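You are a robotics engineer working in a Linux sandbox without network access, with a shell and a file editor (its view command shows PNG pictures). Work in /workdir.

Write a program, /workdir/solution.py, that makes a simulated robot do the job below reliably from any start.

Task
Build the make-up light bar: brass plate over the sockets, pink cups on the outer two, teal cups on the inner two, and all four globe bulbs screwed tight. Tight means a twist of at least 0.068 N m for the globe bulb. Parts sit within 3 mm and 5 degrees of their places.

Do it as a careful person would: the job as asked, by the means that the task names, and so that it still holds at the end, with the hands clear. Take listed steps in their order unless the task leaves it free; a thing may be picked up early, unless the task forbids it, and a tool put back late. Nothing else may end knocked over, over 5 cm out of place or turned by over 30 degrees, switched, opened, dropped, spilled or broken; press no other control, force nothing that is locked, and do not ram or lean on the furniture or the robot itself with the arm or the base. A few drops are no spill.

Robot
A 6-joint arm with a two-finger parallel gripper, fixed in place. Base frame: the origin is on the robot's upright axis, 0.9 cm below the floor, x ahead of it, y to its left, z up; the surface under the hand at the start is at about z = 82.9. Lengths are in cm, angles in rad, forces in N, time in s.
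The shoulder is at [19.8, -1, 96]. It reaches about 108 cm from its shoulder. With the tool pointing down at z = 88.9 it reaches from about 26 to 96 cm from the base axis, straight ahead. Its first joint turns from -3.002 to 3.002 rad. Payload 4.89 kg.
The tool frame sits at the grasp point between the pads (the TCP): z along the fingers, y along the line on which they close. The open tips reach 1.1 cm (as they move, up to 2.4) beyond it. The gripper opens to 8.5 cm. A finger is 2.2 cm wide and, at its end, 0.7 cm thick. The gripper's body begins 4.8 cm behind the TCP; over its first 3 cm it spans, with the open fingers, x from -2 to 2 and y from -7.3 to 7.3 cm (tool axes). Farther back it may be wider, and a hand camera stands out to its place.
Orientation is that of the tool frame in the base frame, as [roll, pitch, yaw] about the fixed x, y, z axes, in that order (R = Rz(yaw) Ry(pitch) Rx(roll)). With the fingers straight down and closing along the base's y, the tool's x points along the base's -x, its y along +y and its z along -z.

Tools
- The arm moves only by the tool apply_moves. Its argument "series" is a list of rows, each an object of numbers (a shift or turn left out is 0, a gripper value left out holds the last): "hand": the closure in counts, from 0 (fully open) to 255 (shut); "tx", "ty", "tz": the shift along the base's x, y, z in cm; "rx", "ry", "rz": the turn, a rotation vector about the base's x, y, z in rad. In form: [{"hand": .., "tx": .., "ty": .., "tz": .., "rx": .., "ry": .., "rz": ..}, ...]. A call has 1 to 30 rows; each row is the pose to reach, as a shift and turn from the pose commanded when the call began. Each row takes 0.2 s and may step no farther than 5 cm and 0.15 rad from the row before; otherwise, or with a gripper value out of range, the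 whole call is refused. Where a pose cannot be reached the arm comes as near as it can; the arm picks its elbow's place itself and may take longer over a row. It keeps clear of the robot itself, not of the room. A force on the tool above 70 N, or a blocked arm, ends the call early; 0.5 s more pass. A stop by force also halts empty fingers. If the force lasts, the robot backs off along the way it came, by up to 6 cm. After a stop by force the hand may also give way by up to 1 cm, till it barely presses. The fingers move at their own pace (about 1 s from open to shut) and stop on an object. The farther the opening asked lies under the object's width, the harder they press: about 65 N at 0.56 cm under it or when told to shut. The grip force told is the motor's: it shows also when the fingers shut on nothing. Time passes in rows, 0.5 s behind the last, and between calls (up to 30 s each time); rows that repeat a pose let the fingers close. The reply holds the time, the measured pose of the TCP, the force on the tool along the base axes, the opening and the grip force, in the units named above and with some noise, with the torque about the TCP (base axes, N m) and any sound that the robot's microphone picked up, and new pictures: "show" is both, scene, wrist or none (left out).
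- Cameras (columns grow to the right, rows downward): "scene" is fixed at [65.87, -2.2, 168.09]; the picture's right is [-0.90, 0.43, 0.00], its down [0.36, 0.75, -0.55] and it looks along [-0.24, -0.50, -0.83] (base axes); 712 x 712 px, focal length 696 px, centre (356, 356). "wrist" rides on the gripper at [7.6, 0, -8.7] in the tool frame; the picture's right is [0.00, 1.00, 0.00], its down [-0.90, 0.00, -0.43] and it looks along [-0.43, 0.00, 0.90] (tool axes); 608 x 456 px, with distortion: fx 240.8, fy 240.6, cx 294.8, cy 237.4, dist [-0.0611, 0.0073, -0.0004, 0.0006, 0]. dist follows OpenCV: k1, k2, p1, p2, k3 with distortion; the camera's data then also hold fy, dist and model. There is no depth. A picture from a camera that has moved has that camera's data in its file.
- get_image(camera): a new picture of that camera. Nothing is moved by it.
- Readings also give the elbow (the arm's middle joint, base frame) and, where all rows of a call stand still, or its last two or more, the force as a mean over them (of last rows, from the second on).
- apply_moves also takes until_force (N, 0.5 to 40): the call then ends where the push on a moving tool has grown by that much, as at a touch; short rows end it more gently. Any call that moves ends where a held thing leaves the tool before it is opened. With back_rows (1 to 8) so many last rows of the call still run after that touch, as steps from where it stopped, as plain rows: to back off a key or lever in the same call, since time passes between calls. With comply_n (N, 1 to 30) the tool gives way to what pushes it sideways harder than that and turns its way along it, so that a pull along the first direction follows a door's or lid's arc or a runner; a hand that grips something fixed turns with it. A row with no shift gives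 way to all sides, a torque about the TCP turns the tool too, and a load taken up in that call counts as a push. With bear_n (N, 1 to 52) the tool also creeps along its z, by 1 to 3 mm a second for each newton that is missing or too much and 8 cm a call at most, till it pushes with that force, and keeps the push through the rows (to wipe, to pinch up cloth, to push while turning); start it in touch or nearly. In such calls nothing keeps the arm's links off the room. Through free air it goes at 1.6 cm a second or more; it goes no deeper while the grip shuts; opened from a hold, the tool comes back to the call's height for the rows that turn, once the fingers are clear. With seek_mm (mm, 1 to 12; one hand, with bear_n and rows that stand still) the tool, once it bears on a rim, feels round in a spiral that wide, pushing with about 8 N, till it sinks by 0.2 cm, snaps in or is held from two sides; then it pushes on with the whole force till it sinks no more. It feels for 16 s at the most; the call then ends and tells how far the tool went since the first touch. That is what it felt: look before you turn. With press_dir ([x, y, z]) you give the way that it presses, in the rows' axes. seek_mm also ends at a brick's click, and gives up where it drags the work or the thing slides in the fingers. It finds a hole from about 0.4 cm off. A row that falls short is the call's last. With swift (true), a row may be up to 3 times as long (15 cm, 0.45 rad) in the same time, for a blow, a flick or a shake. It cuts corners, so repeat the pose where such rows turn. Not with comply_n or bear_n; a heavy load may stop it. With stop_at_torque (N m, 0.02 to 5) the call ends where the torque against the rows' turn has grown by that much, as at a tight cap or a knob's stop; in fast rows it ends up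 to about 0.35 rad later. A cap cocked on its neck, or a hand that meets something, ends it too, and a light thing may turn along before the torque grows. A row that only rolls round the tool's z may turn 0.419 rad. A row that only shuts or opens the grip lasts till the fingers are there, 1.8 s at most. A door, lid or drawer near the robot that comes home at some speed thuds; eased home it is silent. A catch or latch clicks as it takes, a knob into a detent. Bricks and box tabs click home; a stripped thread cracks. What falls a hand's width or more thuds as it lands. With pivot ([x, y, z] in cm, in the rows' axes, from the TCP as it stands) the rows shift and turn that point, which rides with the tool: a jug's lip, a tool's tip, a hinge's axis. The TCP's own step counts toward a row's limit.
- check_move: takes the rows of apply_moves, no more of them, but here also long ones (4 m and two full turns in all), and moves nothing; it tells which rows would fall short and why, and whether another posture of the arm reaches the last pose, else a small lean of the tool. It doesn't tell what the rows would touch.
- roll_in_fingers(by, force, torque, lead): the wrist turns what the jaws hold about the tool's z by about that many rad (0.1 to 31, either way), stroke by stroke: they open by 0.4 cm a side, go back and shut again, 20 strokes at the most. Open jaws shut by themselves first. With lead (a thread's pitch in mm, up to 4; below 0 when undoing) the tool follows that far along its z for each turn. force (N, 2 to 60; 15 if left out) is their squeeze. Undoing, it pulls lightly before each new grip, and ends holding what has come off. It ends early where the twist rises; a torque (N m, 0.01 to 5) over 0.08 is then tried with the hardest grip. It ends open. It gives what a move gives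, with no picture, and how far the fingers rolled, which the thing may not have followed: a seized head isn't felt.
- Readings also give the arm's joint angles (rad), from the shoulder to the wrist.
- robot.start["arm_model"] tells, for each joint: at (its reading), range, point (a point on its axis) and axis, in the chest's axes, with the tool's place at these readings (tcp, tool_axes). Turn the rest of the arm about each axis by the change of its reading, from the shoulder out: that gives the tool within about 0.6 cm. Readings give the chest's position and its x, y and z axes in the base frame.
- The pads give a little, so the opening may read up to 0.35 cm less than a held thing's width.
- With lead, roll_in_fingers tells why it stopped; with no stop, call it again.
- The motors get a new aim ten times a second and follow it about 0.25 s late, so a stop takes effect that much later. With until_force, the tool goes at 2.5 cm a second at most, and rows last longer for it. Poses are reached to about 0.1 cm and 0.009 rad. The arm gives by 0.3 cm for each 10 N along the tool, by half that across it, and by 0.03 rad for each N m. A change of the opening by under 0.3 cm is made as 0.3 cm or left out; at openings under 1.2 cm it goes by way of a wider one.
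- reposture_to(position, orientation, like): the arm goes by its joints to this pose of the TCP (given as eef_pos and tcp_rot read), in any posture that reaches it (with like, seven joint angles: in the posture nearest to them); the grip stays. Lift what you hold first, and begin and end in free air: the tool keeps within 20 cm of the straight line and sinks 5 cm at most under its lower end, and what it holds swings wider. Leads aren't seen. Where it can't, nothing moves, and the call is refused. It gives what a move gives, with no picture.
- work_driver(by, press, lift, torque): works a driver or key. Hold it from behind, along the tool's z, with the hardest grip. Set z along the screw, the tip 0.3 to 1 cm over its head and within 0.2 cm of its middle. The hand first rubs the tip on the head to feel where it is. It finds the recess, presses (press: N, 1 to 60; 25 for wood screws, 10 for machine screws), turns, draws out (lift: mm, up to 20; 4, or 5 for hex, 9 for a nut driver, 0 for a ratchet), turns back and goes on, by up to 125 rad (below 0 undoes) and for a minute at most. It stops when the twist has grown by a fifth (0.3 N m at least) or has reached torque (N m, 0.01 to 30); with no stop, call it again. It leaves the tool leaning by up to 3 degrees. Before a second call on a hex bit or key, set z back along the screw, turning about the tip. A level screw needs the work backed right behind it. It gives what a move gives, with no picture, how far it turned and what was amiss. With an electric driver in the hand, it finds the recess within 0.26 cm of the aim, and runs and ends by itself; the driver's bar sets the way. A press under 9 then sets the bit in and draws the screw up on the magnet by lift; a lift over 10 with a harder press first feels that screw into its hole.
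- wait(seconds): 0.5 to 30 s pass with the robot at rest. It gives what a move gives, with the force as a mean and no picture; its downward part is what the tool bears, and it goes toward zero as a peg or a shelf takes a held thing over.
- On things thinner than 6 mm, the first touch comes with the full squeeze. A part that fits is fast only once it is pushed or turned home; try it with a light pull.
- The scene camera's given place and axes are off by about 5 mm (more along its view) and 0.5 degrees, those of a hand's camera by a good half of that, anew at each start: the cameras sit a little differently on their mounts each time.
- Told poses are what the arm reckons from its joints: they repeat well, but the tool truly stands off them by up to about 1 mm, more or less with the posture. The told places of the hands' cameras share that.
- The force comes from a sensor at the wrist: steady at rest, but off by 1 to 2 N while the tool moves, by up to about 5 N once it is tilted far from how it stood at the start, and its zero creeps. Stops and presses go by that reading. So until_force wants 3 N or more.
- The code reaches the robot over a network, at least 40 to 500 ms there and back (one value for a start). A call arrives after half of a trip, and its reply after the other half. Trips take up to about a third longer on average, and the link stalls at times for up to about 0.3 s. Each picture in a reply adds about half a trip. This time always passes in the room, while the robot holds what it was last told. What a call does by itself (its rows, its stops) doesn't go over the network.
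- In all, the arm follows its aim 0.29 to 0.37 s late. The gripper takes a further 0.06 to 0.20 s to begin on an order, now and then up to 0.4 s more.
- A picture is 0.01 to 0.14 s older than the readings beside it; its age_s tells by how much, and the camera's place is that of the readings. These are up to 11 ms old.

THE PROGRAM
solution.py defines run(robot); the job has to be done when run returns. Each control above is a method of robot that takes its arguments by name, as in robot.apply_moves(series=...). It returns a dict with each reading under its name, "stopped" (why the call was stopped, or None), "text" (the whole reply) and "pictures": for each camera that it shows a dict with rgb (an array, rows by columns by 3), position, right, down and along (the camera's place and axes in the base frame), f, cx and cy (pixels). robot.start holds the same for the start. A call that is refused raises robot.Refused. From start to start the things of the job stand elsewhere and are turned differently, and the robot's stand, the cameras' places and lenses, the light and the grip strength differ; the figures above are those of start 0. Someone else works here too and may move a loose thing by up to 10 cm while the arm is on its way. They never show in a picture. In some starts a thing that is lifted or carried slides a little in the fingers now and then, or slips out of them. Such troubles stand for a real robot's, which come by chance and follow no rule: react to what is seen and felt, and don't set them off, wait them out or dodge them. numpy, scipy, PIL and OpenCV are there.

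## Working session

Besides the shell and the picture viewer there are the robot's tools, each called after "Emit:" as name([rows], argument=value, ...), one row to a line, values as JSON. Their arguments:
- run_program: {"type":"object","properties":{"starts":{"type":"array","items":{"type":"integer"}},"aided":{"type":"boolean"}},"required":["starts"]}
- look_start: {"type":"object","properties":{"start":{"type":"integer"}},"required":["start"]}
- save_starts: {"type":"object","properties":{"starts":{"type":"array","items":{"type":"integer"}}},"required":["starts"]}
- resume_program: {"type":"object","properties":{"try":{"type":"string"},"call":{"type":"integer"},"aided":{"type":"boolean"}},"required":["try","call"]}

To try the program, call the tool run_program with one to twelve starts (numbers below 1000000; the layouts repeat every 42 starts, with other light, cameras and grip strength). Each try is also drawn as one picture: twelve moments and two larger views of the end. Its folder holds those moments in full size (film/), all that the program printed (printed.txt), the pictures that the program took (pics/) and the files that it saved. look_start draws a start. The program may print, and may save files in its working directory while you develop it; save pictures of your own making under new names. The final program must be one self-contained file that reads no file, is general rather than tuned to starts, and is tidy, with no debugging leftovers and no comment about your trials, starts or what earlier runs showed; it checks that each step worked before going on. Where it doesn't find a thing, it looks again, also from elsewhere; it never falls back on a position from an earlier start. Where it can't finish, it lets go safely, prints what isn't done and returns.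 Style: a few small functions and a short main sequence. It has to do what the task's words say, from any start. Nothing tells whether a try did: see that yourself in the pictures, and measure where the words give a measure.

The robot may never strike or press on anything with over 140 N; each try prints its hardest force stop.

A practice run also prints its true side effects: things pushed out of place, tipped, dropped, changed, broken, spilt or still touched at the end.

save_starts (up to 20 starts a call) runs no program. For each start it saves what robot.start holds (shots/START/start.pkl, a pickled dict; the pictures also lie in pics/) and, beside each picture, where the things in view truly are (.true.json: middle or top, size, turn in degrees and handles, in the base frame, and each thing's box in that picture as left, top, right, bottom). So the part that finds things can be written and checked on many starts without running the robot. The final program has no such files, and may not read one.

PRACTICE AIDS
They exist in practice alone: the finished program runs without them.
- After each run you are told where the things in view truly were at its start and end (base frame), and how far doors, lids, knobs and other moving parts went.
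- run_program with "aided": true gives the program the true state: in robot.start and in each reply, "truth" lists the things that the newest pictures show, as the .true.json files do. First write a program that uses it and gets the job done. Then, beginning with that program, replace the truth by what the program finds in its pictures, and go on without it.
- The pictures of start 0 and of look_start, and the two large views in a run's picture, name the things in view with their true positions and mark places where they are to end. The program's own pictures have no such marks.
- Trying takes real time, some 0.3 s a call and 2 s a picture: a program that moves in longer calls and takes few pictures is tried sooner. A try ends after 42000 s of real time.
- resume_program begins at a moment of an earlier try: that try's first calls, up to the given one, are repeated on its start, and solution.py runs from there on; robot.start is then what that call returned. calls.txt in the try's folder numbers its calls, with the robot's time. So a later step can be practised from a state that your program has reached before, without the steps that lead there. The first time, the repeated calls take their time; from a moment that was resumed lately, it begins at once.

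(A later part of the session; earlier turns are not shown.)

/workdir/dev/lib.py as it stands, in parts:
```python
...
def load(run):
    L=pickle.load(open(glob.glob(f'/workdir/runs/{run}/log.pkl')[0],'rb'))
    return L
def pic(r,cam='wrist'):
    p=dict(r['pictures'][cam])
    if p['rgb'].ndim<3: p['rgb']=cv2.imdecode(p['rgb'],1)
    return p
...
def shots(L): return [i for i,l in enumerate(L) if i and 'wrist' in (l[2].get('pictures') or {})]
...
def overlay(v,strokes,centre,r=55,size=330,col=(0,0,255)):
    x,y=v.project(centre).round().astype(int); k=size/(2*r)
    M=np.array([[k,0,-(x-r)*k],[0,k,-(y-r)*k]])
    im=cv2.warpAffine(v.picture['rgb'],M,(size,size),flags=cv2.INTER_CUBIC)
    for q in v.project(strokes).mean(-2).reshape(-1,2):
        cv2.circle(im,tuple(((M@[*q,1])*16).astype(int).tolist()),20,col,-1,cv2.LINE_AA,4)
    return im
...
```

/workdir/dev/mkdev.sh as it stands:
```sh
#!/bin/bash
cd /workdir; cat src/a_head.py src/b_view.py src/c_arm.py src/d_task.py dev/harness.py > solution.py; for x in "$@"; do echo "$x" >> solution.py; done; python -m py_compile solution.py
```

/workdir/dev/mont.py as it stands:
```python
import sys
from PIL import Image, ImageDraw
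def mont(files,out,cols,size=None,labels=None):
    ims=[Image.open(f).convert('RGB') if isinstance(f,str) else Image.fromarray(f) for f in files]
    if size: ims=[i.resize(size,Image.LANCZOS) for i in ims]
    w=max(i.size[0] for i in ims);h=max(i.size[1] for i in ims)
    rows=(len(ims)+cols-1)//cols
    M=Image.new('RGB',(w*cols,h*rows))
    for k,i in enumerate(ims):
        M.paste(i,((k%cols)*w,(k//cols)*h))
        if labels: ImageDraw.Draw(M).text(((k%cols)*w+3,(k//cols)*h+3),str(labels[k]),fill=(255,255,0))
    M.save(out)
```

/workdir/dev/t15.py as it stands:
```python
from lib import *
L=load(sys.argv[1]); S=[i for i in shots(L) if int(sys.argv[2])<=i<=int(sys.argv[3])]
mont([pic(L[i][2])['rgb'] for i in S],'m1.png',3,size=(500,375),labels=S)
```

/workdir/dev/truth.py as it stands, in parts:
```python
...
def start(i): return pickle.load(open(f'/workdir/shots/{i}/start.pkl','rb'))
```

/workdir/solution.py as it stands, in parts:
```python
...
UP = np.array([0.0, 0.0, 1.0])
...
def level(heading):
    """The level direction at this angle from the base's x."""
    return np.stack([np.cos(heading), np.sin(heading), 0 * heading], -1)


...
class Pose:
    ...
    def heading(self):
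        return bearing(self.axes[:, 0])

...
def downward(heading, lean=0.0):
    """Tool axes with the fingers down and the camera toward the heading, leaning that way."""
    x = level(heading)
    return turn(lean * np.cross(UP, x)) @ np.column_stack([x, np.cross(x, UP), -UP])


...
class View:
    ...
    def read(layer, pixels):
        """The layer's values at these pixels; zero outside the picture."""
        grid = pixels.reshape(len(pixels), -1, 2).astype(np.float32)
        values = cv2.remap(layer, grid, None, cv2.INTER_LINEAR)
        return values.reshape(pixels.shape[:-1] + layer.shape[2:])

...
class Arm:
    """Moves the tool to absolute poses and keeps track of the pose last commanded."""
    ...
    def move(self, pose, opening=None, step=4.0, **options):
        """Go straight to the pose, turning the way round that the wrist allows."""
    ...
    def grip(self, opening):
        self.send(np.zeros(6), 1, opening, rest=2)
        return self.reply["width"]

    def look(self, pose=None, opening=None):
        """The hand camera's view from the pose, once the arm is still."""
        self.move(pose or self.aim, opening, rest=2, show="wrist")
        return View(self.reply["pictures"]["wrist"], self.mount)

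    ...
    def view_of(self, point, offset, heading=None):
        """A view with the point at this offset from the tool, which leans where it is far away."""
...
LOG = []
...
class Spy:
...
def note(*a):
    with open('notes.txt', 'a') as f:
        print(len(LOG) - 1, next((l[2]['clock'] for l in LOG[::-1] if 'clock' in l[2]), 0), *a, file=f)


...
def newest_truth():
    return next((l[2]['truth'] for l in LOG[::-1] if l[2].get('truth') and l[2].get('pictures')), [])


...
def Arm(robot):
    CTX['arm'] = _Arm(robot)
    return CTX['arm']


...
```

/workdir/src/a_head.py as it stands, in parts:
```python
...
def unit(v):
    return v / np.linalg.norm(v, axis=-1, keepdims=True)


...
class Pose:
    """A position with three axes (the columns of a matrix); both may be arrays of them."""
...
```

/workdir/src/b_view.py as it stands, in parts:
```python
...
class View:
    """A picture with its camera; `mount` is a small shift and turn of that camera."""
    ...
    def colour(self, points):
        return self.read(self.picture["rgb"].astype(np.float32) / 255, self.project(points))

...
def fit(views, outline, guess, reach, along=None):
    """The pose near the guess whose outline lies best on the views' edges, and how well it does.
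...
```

View /workdir/dev/m1.png

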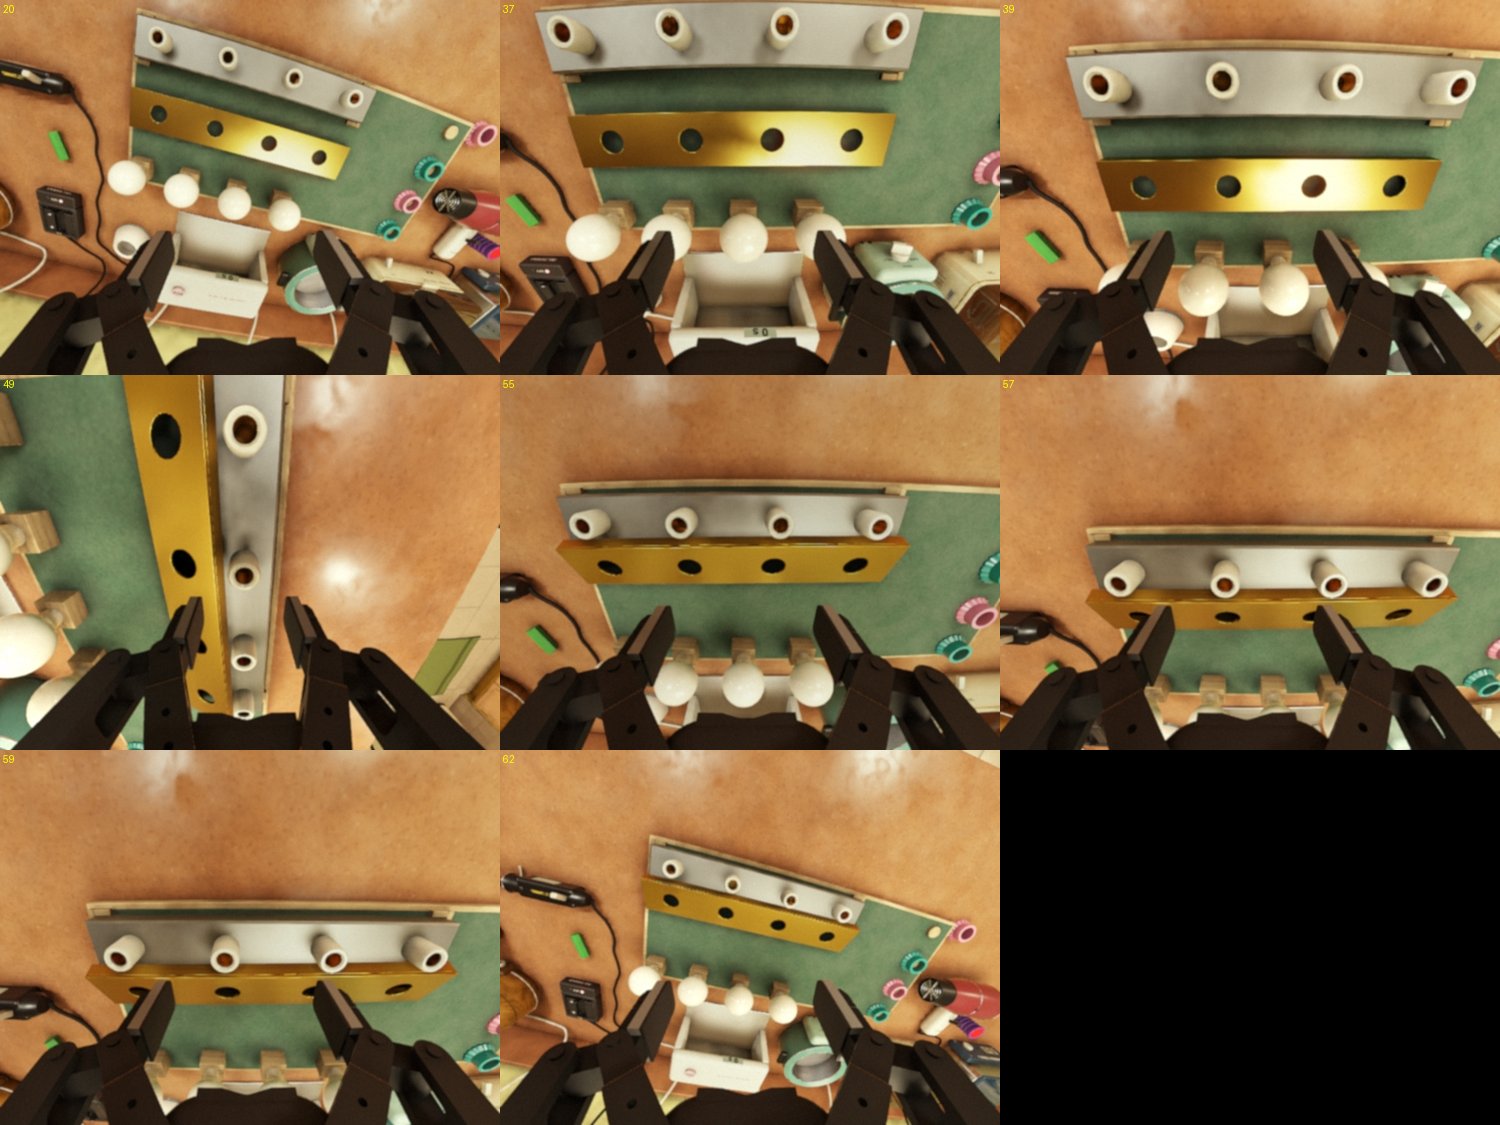

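```bash
cd /workdir; sed -n 3,200p runs/018_start9/notes.txt | grep -vE "survey" | cut -c1-150 | head -75; cd dev; cat > t16.py <<'E'
from lib import *
ims=[];lab=[]
for run in ('018_start9','018_start11'):
    L=load(run); S=shots(L)
    for i,(n,k,r) in enumerate(L):
        if n=='fit' and k['tag']=='in_hand' and (150<i<175 or 120<i<135 or 240<i<255 or 365<i<375):
            j=max(s for s in S if s<i); v=View(pic(L[j][2]),k['mount']); p=Pose(r['position'],r['axes'])
            o=cup_outline if L[j][2]['width']<4 else globe_outline
            ims.append(overlay(v,o(p,v.eye)[::2],p.position,55 if o is cup_outline else 85,300)); lab.append(f'{i} q{r["quality"]:.2f}')
mont(ims,'m1.png',6,labels=lab)
E
python t16.py
```

```text
17 28.6 == install brass plate None
39 40.4   inspect q 1.47 [-0.01 -0.01  1.41] tilt 0.6 err (array([ 0.06,  0.04, -0.14]), 0)
44 50.8   picked 5.59 38.4 [-2.77 -0.    0.95] lean 0.01 head -180
49 56.4   in_hand q 0.82 [-0.03 -0.02 -0.03] tilt 0.3 err (array([ 0.02,  0.05, -0.13]), 0)
51 58.3   in_hand q 0.80 [-0.07  0.01 -0.04] tilt 0.6 err (array([ 0.05,  0.07, -0.08]), 0)
53 63.9   seated [-0.01 -0.01 -0.1 ] [0.0, 0.1, 0.6]
62 75.0   inspect q 0.91 [-0.02  8.95  2.46] tilt 1.0 err (array([ 0.01,  0.01, -0.09]), 0)
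62 75.0 == install pink cup 0
81 87.0   inspect q 1.20 [33.   -3.33  2.  ] tilt 0.4 err (array([ 0.01,  0.09, -0.1 ]), 0)
86 95.4   picked 3.31 29.4 [-0.04  0.    1.46] lean 0.01 head 131
91 104.0   in_hand q 0.87 [ 0.1   0.04 -0.15] tilt 1.1 err (array([0.06, 0.19, 0.04]), 0)
93 106.1   in_hand q 0.87 [ 0.05  0.05 -0.02] tilt 1.2 err (array([ 0.07,  0.08, -0.01]), 0)
95 110.5   seated [-0.03 -0.03  0.02] [0.7, 0.8, 0.2]
104 119.0   inspect q 0.92 [-12.77   8.94   4.57] tilt 0.7 err (array([ 0.07,  0.1 , -0.03]), 0)
104 119.0 == install pink cup 3
120 131.2   inspect q 1.17 [37.07 15.5   0.78] tilt 0.6 err (array([ 0.  ,  0.07, -0.12]), 0)
125 139.6   picked 3.31 30.2 [0.01 0.   1.42] lean 0.00 head 142
130 146.9   in_hand q 1.03 [ 0.05  0.02 -0.09] tilt 0.3 err (array([0.07, 0.12, 0.01]), 0)
132 148.9   in_hand q 1.00 [ 0.02  0.01 -0.07] tilt 0.1 err (array([0.05, 0.08, 0.  ]), 0)
134 153.3   seated [-0.03 -0.04 -0.01] [0.5, 0.2, 1.4]
143 162.6   inspect q 0.91 [12.72  9.01  4.69] tilt 0.4 err (array([0.03, 0.13, 0.1 ]), 0)
143 162.6 == install teal cup 1
156 172.6   inspect q 1.17 [32.99  3.3   2.11] tilt 0.4 err (array([-0.02,  0.12,  0.01]), 0)
161 180.9   picked 3.27 29.5 [ 0.02 -0.    1.45] lean 0.00 head 134
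166 188.7   in_hand q 0.81 [-0.46  0.02  0.65] tilt 8.7 err (array([ 0.09, -0.49, -0.59]), 0)
166 188.7   SLID [-0.46  0.02  0.65] [ 0.01 -0.15 -0.02]
168 190.8   in_hand q 0.79 [-0.03  0.01  0.08] tilt 0.9 err (array([ 0.08, -0.44, -0.81]), 9)
171 201.3 STOP stopped in row 4: it sank and bears again, or is held from two sides; the commanded pose i [-4.25  8.73  6.01]
171 201.3 SEEK 0, 0.0, 0.0], [0.0, 1.0, 0.0], [0.0, 0.0, 1.0]]
stopped in row 4: it sank and bears again, or is held from two sides; the commanded pose is now the measured one
172 202.3   seated [ 0.01 -0.1   0.14] [-0.6, 0.0, -0.1]
181 211.4   inspect q 0.95 [-4.28  8.93  4.58] tilt 0.1 err (array([-0.03,  0.12, -0.02]), 0)
181 211.4 == install teal cup 2
195 222.2   inspect q 1.09 [33.01 -9.95  2.01] tilt 0.4 err (array([ 0.02,  0.08, -0.09]), 0)
203 231.1   picked 3.34 29.4 [0.07 0.   1.57] lean 0.20 head 129
208 238.5   in_hand q 0.88 [ 0.11 -0.   -0.1 ] tilt 0.6 err (array([0.01, 0.19, 0.02]), 0)
210 240.6   in_hand q 0.96 [ 0.14  0.02 -0.17] tilt 1.1 err (array([0.08, 0.27, 0.02]), 0)
212 244.9   seated [-0.02 -0.12  0.01] [0.6, 0.3, 1.5]
221 254.0   inspect q 0.94 [4.22 8.98 4.69] tilt 0.3 err (array([0.04, 0.11, 0.09]), 0)
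221 254.0 == install bulb 0
240 264.6   inspect q 1.44 [-14.79  -9.29   5.69] tilt 0.0 err (array([-0.  , -0.03, -0.16]), 0)
245 273.3   picked 4.98 21.2 [0.09 0.   0.47] lean 0.25 head 90
250 279.2   in_hand q 1.02 [-0.11  0.   -0.03] tilt 0.5 err (array([ 0.01, -0.09, -0.17]), 0)
250 279.2   SLID [-0.11  0.   -0.03] [ 0.01 -0.   -0.01]
252 281.2   in_hand q 1.00 [ 0.06  0.05 -0.07] tilt 0.3 err (array([ 0.05,  0.01, -0.08]), 1)
254 284.6   seated [-0.02 -0.05  0.05] [0.8, -0.2, 1.2]
263 293.5   inspect q 1.43 [-12.76   8.95   8.95] tilt 0.0 err (array([-0.01,  0.02, -0.1 ]), 0)
263 293.5 == install bulb 1
281 303.5   inspect q 1.43 [-6.81 -9.27  5.72] tilt 0.0 err (array([ 0.01, -0.01, -0.13]), 0)
286 311.3   picked 4.98 16.6 [ 0.03 -0.    0.46] lean 0.25 head 90
291 317.2   in_hand q 1.12 [-0.09  0.01  0.07] tilt 0.0 err (array([ 0.06, -0.1 , -0.13]), 0)
293 319.1   in_hand q 1.05 [-0.07  0.02 -0.01] tilt 0.5 err (array([ 0.07, -0.02, -0.1 ]), 0)
295 322.5   seated [-0.02 -0.05  0.08] [1.3, 0.6, 1.2]
304 331.8   inspect q 1.46 [-4.27  8.96  8.96] tilt 0.0 err (array([-0.02,  0.06, -0.09]), 0)
328 399.7   twist 0.965 True 0.04 -0.05 [-0.2, 0.0, 1.4]
330 407.7   twist 0.230 False 0.008 0.07 [-0.8, 0.1, 0.9]
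331 411.4   twist 0.093 True 0.008 0.02 [-0.3, 0.6, -0.1]
332 412.8   tight True [-0.09, 0.0, 0.22]
341 422.1   inspect q 1.46 [-4.26  8.92  8.19] tilt 0.0 err (array([-0.01,  0.03, -0.16]), 0)
341 422.1 == install bulb 2
358 431.8   inspect q 1.46 [ 1.18 -9.28  5.76] tilt 0.0 err (array([-0.  ,  0.01, -0.08]), 0)
363 440.4   picked 4.98 21.8 [-0.01 -0.    0.55] lean 0.25 head 90
368 446.5   in_hand q 1.14 [-0.1   0.    0.04] tilt 0.1 err (array([ 0.06, -0.08, -0.17]), 0)
370 448.5   in_hand q 1.04 [ 0.13 -0.01 -0.39] tilt 0.2 err (array([ 0.06,  0.  , -0.07]), 1)
370 448.5   SLID [ 0.13 -0.01 -0.39] [0.01 0.   0.01]
372 451.9   seated [-0.02 -0.27 -0.22] [0.7, 0.5, 0.7]
381 461.4   inspect q 1.43 [4.27 8.94 8.96] tilt 0.0 err (array([-0.  ,  0.04, -0.09]), 0)
381 461.4 == install bulb 3
400 471.5   inspect q 1.45 [ 9.2  -9.29  5.67] tilt 0.0 err (array([ 0.  , -0.02, -0.18]), 0)
405 480.2   picked 4.98 16.2 [ 0.01 -0.    0.49] lean 0.26 head 90
410 486.2   in_hand q 1.12 [-0.13  0.   -0.03] tilt 0.3 err (array([ 0.04, -0.13, -0.15]), 1)
410 486.2   SLID [-0.13  0.   -0.03] [0.01 0.   0.01]
412 488.3   in_hand q 1.04 [ 0.09  0.01 -0.07] tilt 0.5 err (array([ 0.09, -0.05, -0.08]), 0)
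414 491.7   seated [-0.02 -0.01  0.05] [0.9, -1.3, -1.4]
423 501.0   inspect q 1.37 [12.75  8.94  8.91] tilt 0.0 err (array([-0.01,  0.05, -0.13]), 0)
```

View /workdir/dev/m1.png

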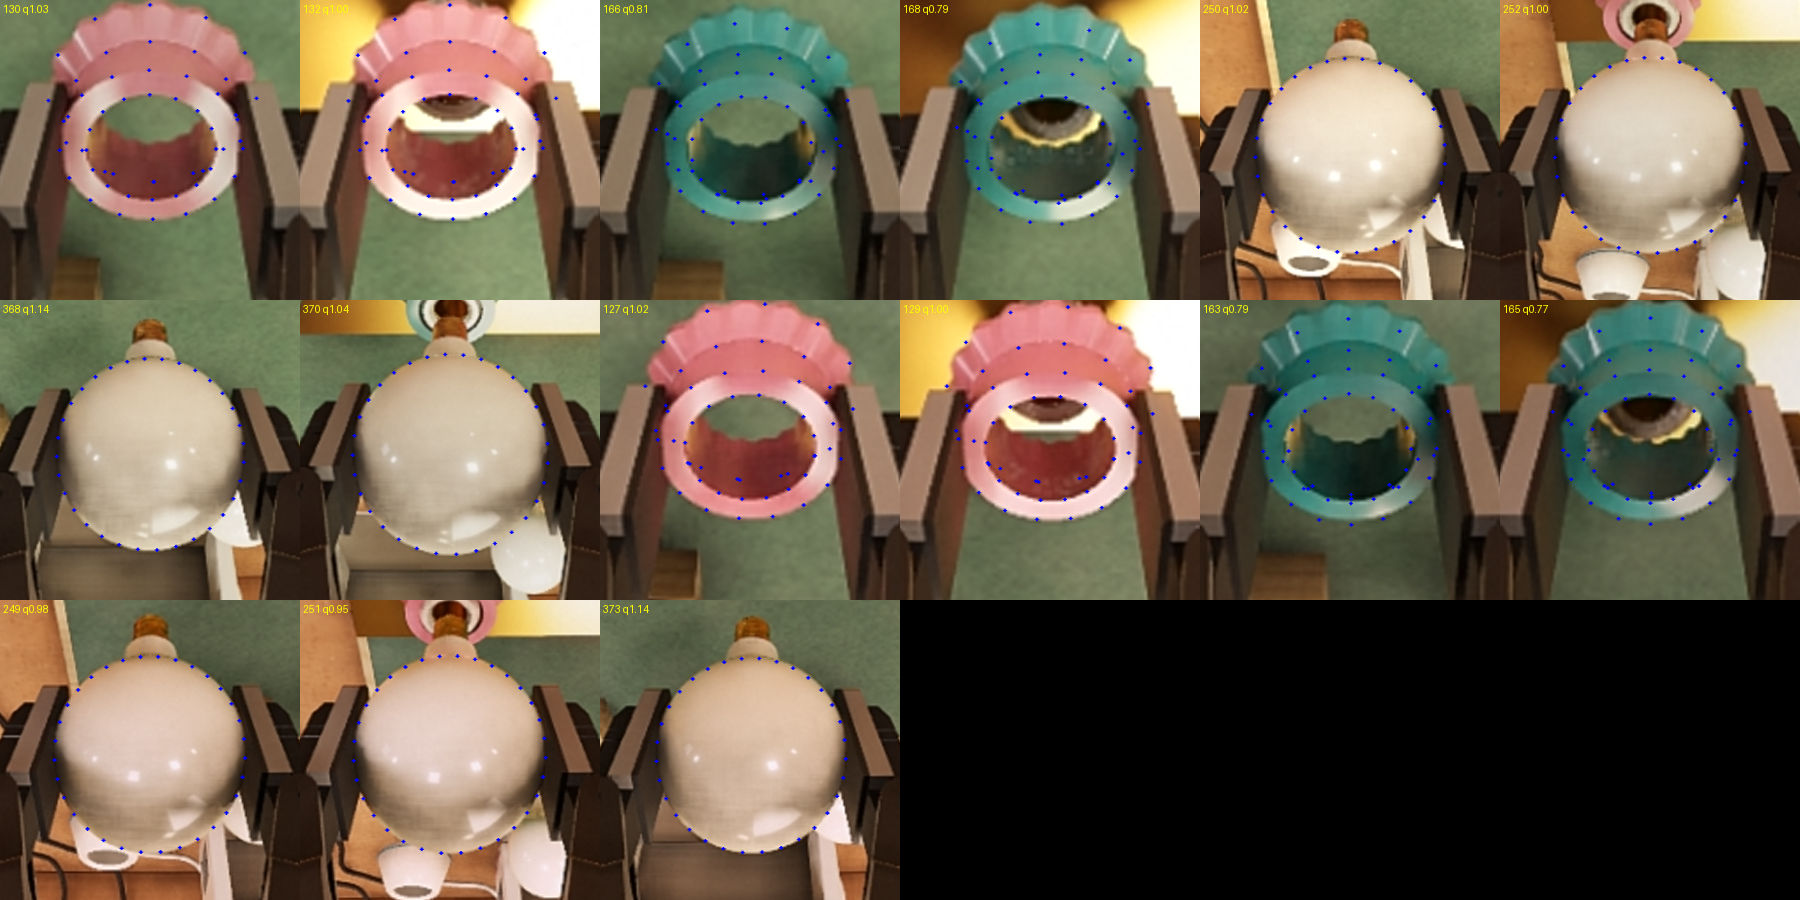

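```bash
cd /workdir; awk '$0 ~ /27[0-9]\.[0-9] s|28[0-4]\.[0-9] s/' runs/018_start9/calls.txt | cut -c1-140 | head -12; head -3 runs/018_start9/calls.txt | cut -c1-200; grep -n "279" runs/018_start9/calls.txt | cut -c1-200; python - <<'E'
import sys; sys.path.insert(0,'/workdir/dev')
from lib import *
L=load('018_start9'); print(L[0][2]['arm_model']['point'][0], L[0][2]['chest position'])
for r in ('018_start9','018_start4','018_start7'):
    L=load(r); print([l[1]['mount'].round(4).tolist() for l in L if l[0]=='fit'][0])
E
```

```text
184 271.5 s apply_moves
185 273.3 s apply_moves
186 274.7 s apply_moves
187 275.9 s apply_moves
188 277.8 s apply_moves
189 279.2 s apply_moves
190 281.2 s apply_moves
191 282.4 s apply_moves
192 284.6 s apply_moves
1 1.8 s apply_moves
2 1.9 s check_move
3 5.2 s apply_moves
189:189 279.2 s apply_moves
279:279 443.1 s apply_moves
[6.0, 0.0, 0.0] [0.0, 0.01, 96.01]
[0.1359, 0.0905, 0.1311, 0.0026, 0.0028, -0.0014]
[-0.1189, -0.169, 0.2498, 0.0045, -0.0061, -0.0027]
[0.1791, -0.1373, -0.2773, -0.0034, -0.0009, 0.0013]
```

```bash
cd /workdir; cat > dev/e9.py <<'E'

def run(robot):
    robot.start.setdefault('arm_model', {'point': [[6., 0, 0]]})
    arm = Arm(Spy(robot)); arm.mount = np.array([0.1359, 0.0905, 0.1311, 0.0026, 0.0028, -0.0014])
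    home = arm.aim; h = home.heading()
    for lean in (0.45, 0.65):
        arm.look(Pose(home.position, home.axes))
        break
    arm.move(arm.aim + 5 * level(h - np.pi / 2) - 1.5 * level(h) if False else arm.aim + (5 * level(h - np.pi / 2) - 1.5 * level(h)))
    arm.grip(6.0)
    arm.look(home + 8 * UP)
    arm.robot.wait(seconds=3)
    arm.look()
    T = [t for t in newest_truth() if 'globe' in t['name']]
    t = min(T, key=lambda t: t['centre'][2]); note(t)
    c = np.array(t['centre'])
    for off, hd in (((3, 0, 24), h), ((4, -4, 14), h), ((0, 0, 11), h), ((4, 0, 11), h + 1.5), ((4, 0, 11), h - 1.5), ((0, 0, 11), h + 2.5)):
        arm.view_of(c, off, hd)
        note([t for t in newest_truth() if 'globe' in t['name'] and np.linalg.norm(c - t['centre']) < 4])
    pickle.dump(LOG, open('log.pkl', 'wb'))
E
dev/mkdev.sh; cat dev/e9.py >> solution.py
```

```text
(no output)
```

Emit:
resume_program(try="018_start9", call=189, aided=true)

```text
start 9: the program ran to its end; ended at 311 s after 20 calls; force stops 0; side effects: none; picture: runs/019_start9/film.png
truly, at the start (base frame, cm): brass cover plate middle [32.7, -63.0, 83.8], turned -179.0 degrees; fluted socket cup middle [69.6, -47.0, 82.9], turned -47.0 degrees; fluted socket cup middle [65.7, -59.3, 84.1], turned -179.0 degrees; fluted socket cup middle [65.9, -72.5, 84.1], turned -179.0 degrees; fluted socket cup middle [65.8, -65.9, 84.1], turned -179.0 degrees; globe bulb middle [42.1, -72.1, 87.4], turned -179.0 degrees; globe bulb middle [34.1, -72.2, 87.4], turned -179.0 degrees; globe bulb middle [26.1, -72.3, 87.4], turned -179.0 degrees; globe bulb middle [18.1, -72.4, 87.4], turned -179.0 degrees; light bar base middle [32.6, -54.0, 85.4], turned -179.0 degrees
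truly, at the end (base frame, cm): brass cover plate middle [32.6, -54.0, 84.8], turned -179.0 degrees; fluted socket cup middle [45.3, -53.9, 86.6], turned -99.0 degrees; fluted socket cup middle [28.4, -54.2, 86.6], turned 136.0 degrees; fluted socket cup middle [36.8, -54.0, 86.6], turned 142.0 degrees; fluted socket cup middle [19.8, -54.3, 86.6], turned 139.0 degrees; globe bulb middle [42.1, -72.1, 87.4], turned -179.0 degrees; globe bulb middle [34.1, -72.2, 87.4], turned -179.0 degrees; globe bulb middle [26.1, -72.3, 87.4], turned -179.0 degrees; globe bulb middle [25.0, -61.6, 87.0], turned -179.0 degrees; light bar base middle [32.6, -54.0, 85.4], turned -179.0 degrees; light bar work board middle [42.4, -62.9, 83.6], turned -179.0 degrees; curling wand switch middle [2.9, -62.5, 86.3], turned to -0.0 degrees (shut 0.0, open 50.0); rechargeable cell middle [2.9, -73.0, 82.7], turned -159.0 degrees; nail lamp button middle [28.8, -89.1, 92.8], slid to -0.0 (shut 0.0, open 0.3); curling wand middle [-7.1, -63.1, 83.7], turned -179.0 degrees; nail lamp middle [34.3, -87.0, 87.1], turned -179.0 degrees
truly, parts that move: nail lamp button slides from 0 (shut) to 3 (open) mm: -0 at the start, -0 to -0 on the way, -0 at the end; wax heat dial turns from 0 (shut) to 140 (open) degrees: 0 at the start, 0 to 0 on the way, 0 at the end; curling wand switch turns from 0 (shut) to 50 (open) degrees: -0 at the start, -0 to -0 on the way, -0 at the end; roller heater switch turns from 0 (shut) to 50 (open) degrees: -0 at the start, -0 to -0 on the way, -0 at the end; hair dryer switch turns from 0 (shut) to 50 (open) degrees: -0 at the start, -0 to -0 on the way, -0 at the end; roller heater lid turns from 0 (shut) to 95 (open) degrees: -0 at the start, -0 to -0 on the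 way, -0 at the end; sprung minus contact slides from 0 (shut) to 4 (open) mm: -0 at the start, -0 to -0 on the way, -0 at the end
```

```bash
cd /workdir; cut -c1-420 runs/019_start9/notes.txt | head -4; cd dev; python t15.py 019_start9 0 100
```

```text
6 290.8 {'name': 'globe bulb', 'centre': [25.0, -61.6, 87.0], 'size': [5.0, 5.0, 7.9], 'yaw': -179.0, 'tilt': 0, 'foot_top_z': [83.1, 91.0]}
8 292.8 [{'name': 'globe bulb', 'centre': [25.0, -61.6, 87.0], 'size': [5.0, 5.0, 7.9], 'yaw': -179.0, 'tilt': 0, 'foot_top_z': [83.1, 91.0]}]
10 294.9 [{'name': 'globe bulb', 'centre': [25.0, -61.6, 87.0], 'size': [5.0, 5.0, 7.9], 'yaw': -179.0, 'tilt': 0, 'foot_top_z': [83.1, 91.0]}]
12 296.8 [{'name': 'globe bulb', 'centre': [25.0, -61.6, 87.0], 'size': [5.0, 5.0, 7.9], 'yaw': -179.0, 'tilt': 0, 'foot_top_z': [83.1, 91.0]}]
```

View /workdir/dev/m1.png

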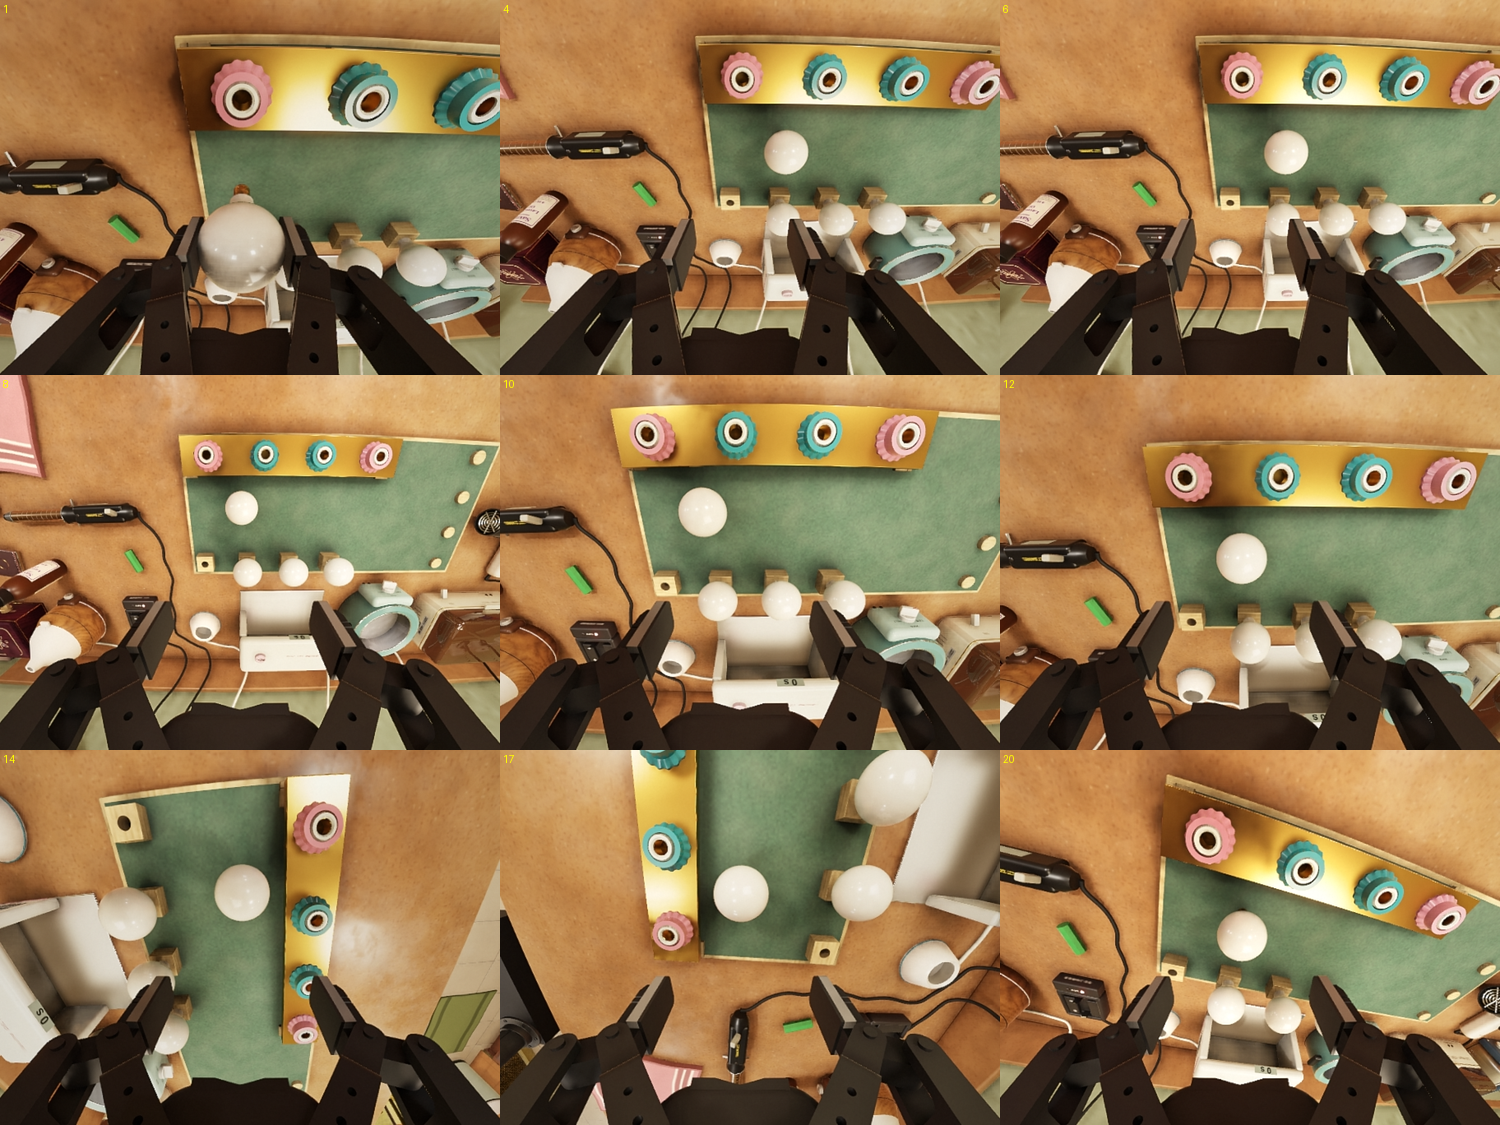

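```bash
cd /workdir; python - <<'E'
s=open('dev/e9.py').read()
s=s.replace("    arm.grip(6.0)\n","    arm.look(Pose(arm.aim.position, downward(h, -0.1)))\n    arm.move(arm.aim+6*level(h-np.pi/2),6.0,step=1)\n")
open('dev/e9.py','w').write(s)
E
dev/mkdev.sh; cat dev/e9.py >> solution.py
```

```text
(no output)
```

Emit:
resume_program(try="018_start9", call=189, aided=true)

```text
start 9: the program ran to its end; ended at 314 s after 21 calls; force stops 0; side effects: none; picture: runs/020_start9/film.png
truly, at the start (base frame, cm): brass cover plate middle [32.7, -63.0, 83.8], turned -179.0 degrees; fluted socket cup middle [69.6, -47.0, 82.9], turned -47.0 degrees; fluted socket cup middle [65.7, -59.3, 84.1], turned -179.0 degrees; fluted socket cup middle [65.9, -72.5, 84.1], turned -179.0 degrees; fluted socket cup middle [65.8, -65.9, 84.1], turned -179.0 degrees; globe bulb middle [42.1, -72.1, 87.4], turned -179.0 degrees; globe bulb middle [34.1, -72.2, 87.4], turned -179.0 degrees; globe bulb middle [26.1, -72.3, 87.4], turned -179.0 degrees; globe bulb middle [18.1, -72.4, 87.4], turned -179.0 degrees; light bar base middle [32.6, -54.0, 85.4], turned -179.0 degrees
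truly, at the end (base frame, cm): brass cover plate middle [32.6, -54.0, 84.8], turned -179.0 degrees; fluted socket cup middle [45.3, -53.9, 86.6], turned -99.0 degrees; fluted socket cup middle [28.4, -54.2, 86.6], turned 136.0 degrees; fluted socket cup middle [36.8, -54.0, 86.6], turned 142.0 degrees; fluted socket cup middle [19.8, -54.3, 86.6], turned 139.0 degrees; globe bulb middle [42.1, -72.1, 87.4], turned -179.0 degrees; globe bulb middle [34.1, -72.2, 87.4], turned -179.0 degrees; globe bulb middle [26.1, -72.3, 87.4], turned -179.0 degrees; globe bulb middle [21.6, -68.1, 85.0], turned -59.0 degrees; light bar base middle [32.6, -54.0, 85.4], turned -179.0 degrees; curling wand switch middle [2.9, -62.5, 86.3], turned to -0.0 degrees (shut 0.0, open 50.0); rechargeable cell middle [2.9, -73.0, 82.7], turned -159.0 degrees; nail lamp button middle [28.8, -89.1, 92.8], slid to -0.0 (shut 0.0, open 0.3); light bar work board middle [42.4, -62.9, 83.6], turned -179.0 degrees; curling wand cord middle [11.6, -88.8, 86.8]; curling wand middle [-7.1, -63.1, 83.7], turned -179.0 degrees
truly, parts that move: curling wand switch turns from 0 (shut) to 50 (open) degrees: -0 at the start, -0 to -0 on the way, -0 at the end; nail lamp button slides from 0 (shut) to 3 (open) mm: -0 at the start, -0 to -0 on the way, -0 at the end; wax heat dial turns from 0 (shut) to 140 (open) degrees: 0 at the start, 0 to 0 on the way, 0 at the end
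```

```bash
cd /workdir; cut -c1-420 runs/020_start9/notes.txt | head -4; cd dev; python t15.py 020_start9 0 100
```

```text
7 293.3 {'name': 'globe bulb', 'centre': [21.6, -68.1, 85.0], 'size': [5.0, 5.0, 7.9], 'yaw': -59.0, 'tilt': 67, 'foot_top_z': [80.3, 89.7]}
9 295.5 [{'name': 'globe bulb', 'centre': [21.6, -68.1, 85.0], 'size': [5.0, 5.0, 7.9], 'yaw': -59.0, 'tilt': 67, 'foot_top_z': [80.3, 89.7]}]
11 297.6 [{'name': 'globe bulb', 'centre': [21.6, -68.1, 85.0], 'size': [5.0, 5.0, 7.9], 'yaw': -59.0, 'tilt': 67, 'foot_top_z': [80.3, 89.7]}]
13 299.4 [{'name': 'globe bulb', 'centre': [21.6, -68.1, 85.0], 'size': [5.0, 5.0, 7.9], 'yaw': -59.0, 'tilt': 67, 'foot_top_z': [80.3, 89.7]}]
```

View /workdir/dev/m1.png

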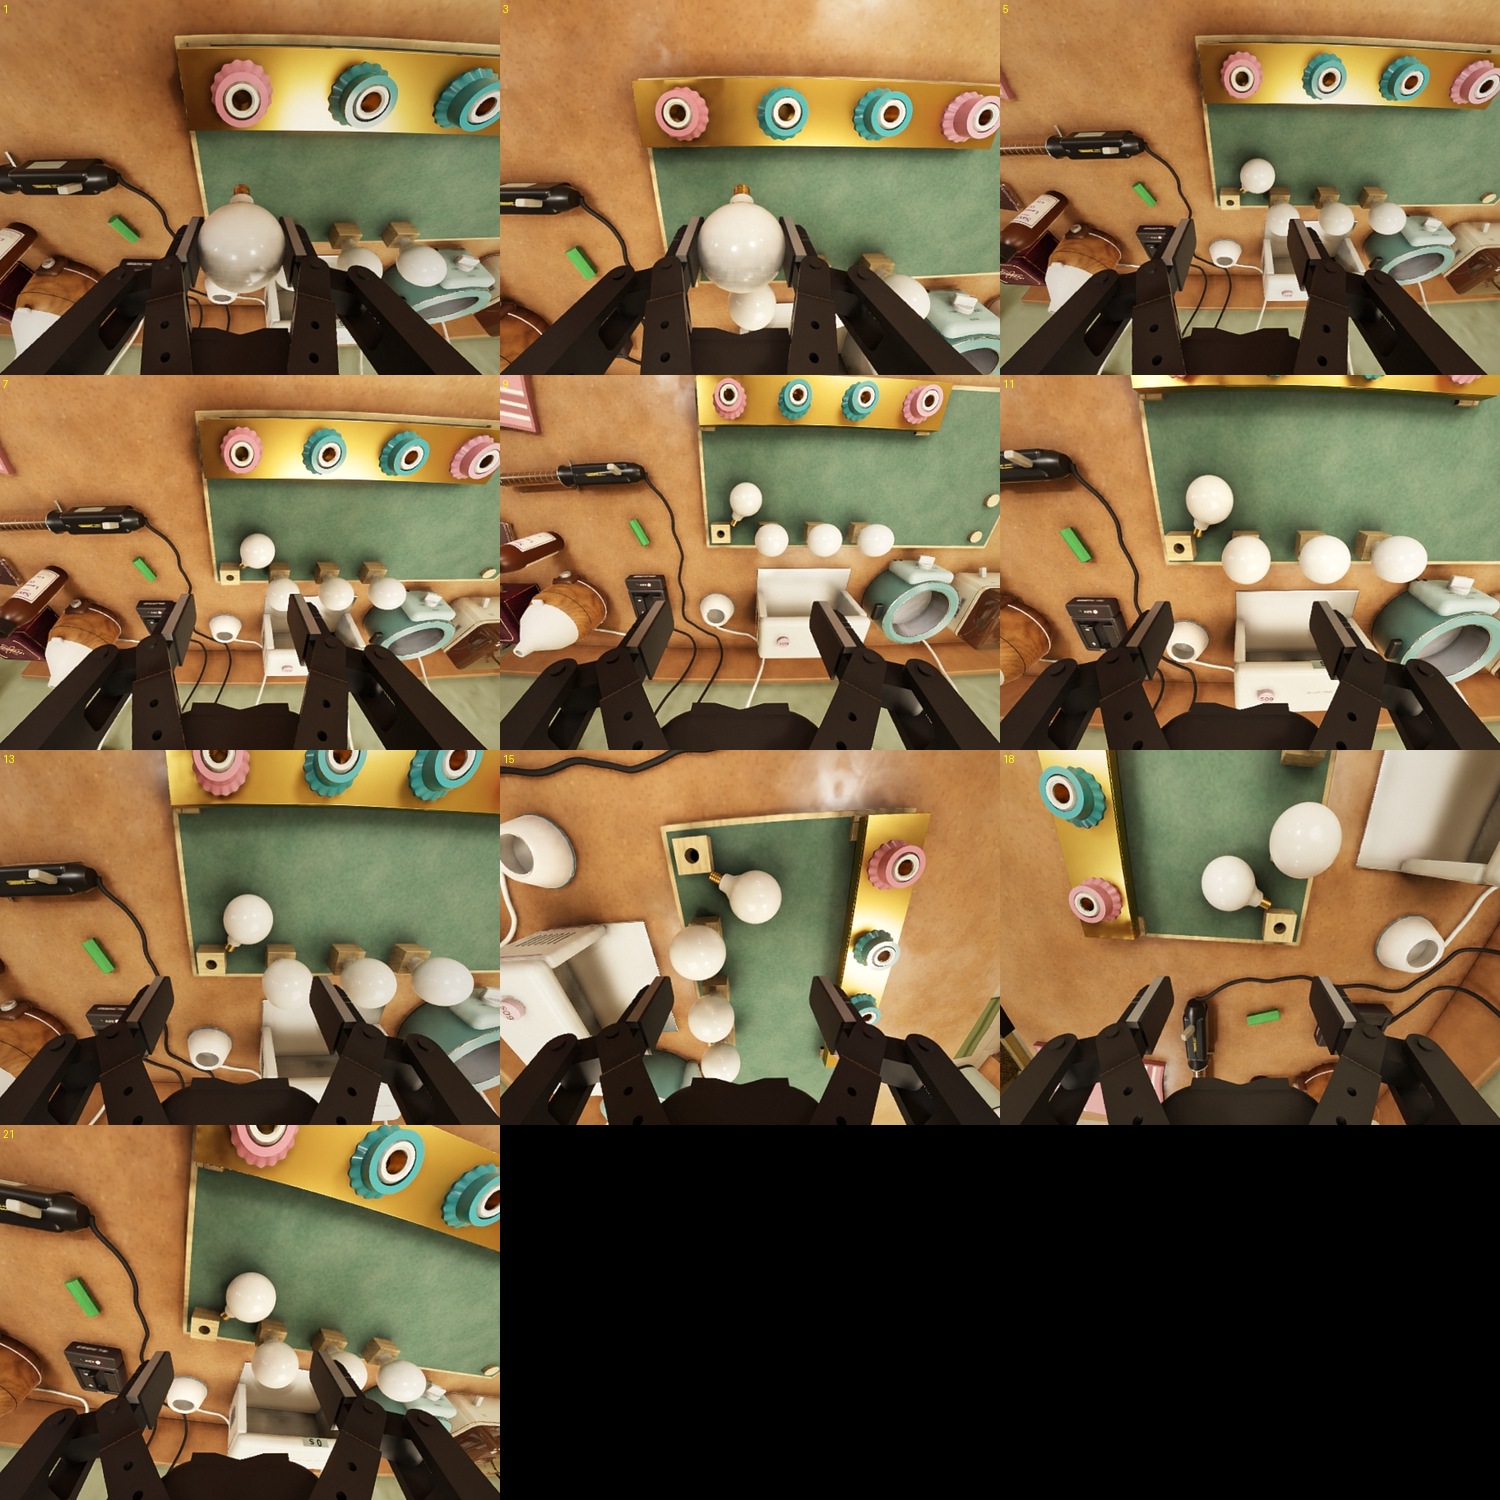

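```bash
cd /workdir/dev; cat > t17.py <<'E'
from lib import *
L=load('020_start9'); M=np.array([0.1359, 0.0905, 0.1311, 0.0026, 0.0028, -0.0014])
V=[View(pic(L[i][2]),M) for i in (11,13,15,18,21)]
c=np.array([21.6,-68.1,85.])
g,q=fit(V,globe_outline,Pose(c+[.6,1,.5]),(1.5,1.5,1,0,0,0)); print(g.position,q)
a=unit(g.position-c); a=np.r_[unit(a[:2])*np.sin(np.radians(67)),np.cos(np.radians(67))]; print(a)
ims=[]
def rect(v,p,a):
    ray=unit(p-4*a-v.eye); s=unit(np.cross(a,ray))
    d,r=np.meshgrid(np.arange(1,7,.02),np.arange(-2.5,2.5,.02),indexing='ij')
    im=(v.colour(p-d[...,None]*a+r[...,None]*s)*255).astype(np.uint8).copy()
    for k in range(1,7): im[(k-1)*50,:12]=(0,0,255); im[(k-1)*50,120:130]=(0,0,255)
    for k in (-2,-1,0,1,2): im[-12:,125+50*k]=(0,0,255)
    print(np.degrees(np.arccos(abs(ray@a))))
    return cv2.resize(im,None,fx=1.4,fy=1.4)
ims=[rect(v,g.position,a) for v in V]
mont(ims,'m1.png',5)
E
python t17.py
```

```text
[ 22.227 -66.844  85.469] 1.387191
[0.411 0.824 0.391]
49.91542738823638
44.06011012863777
64.45234182877022
56.433488442636836
40.294556999874274
```

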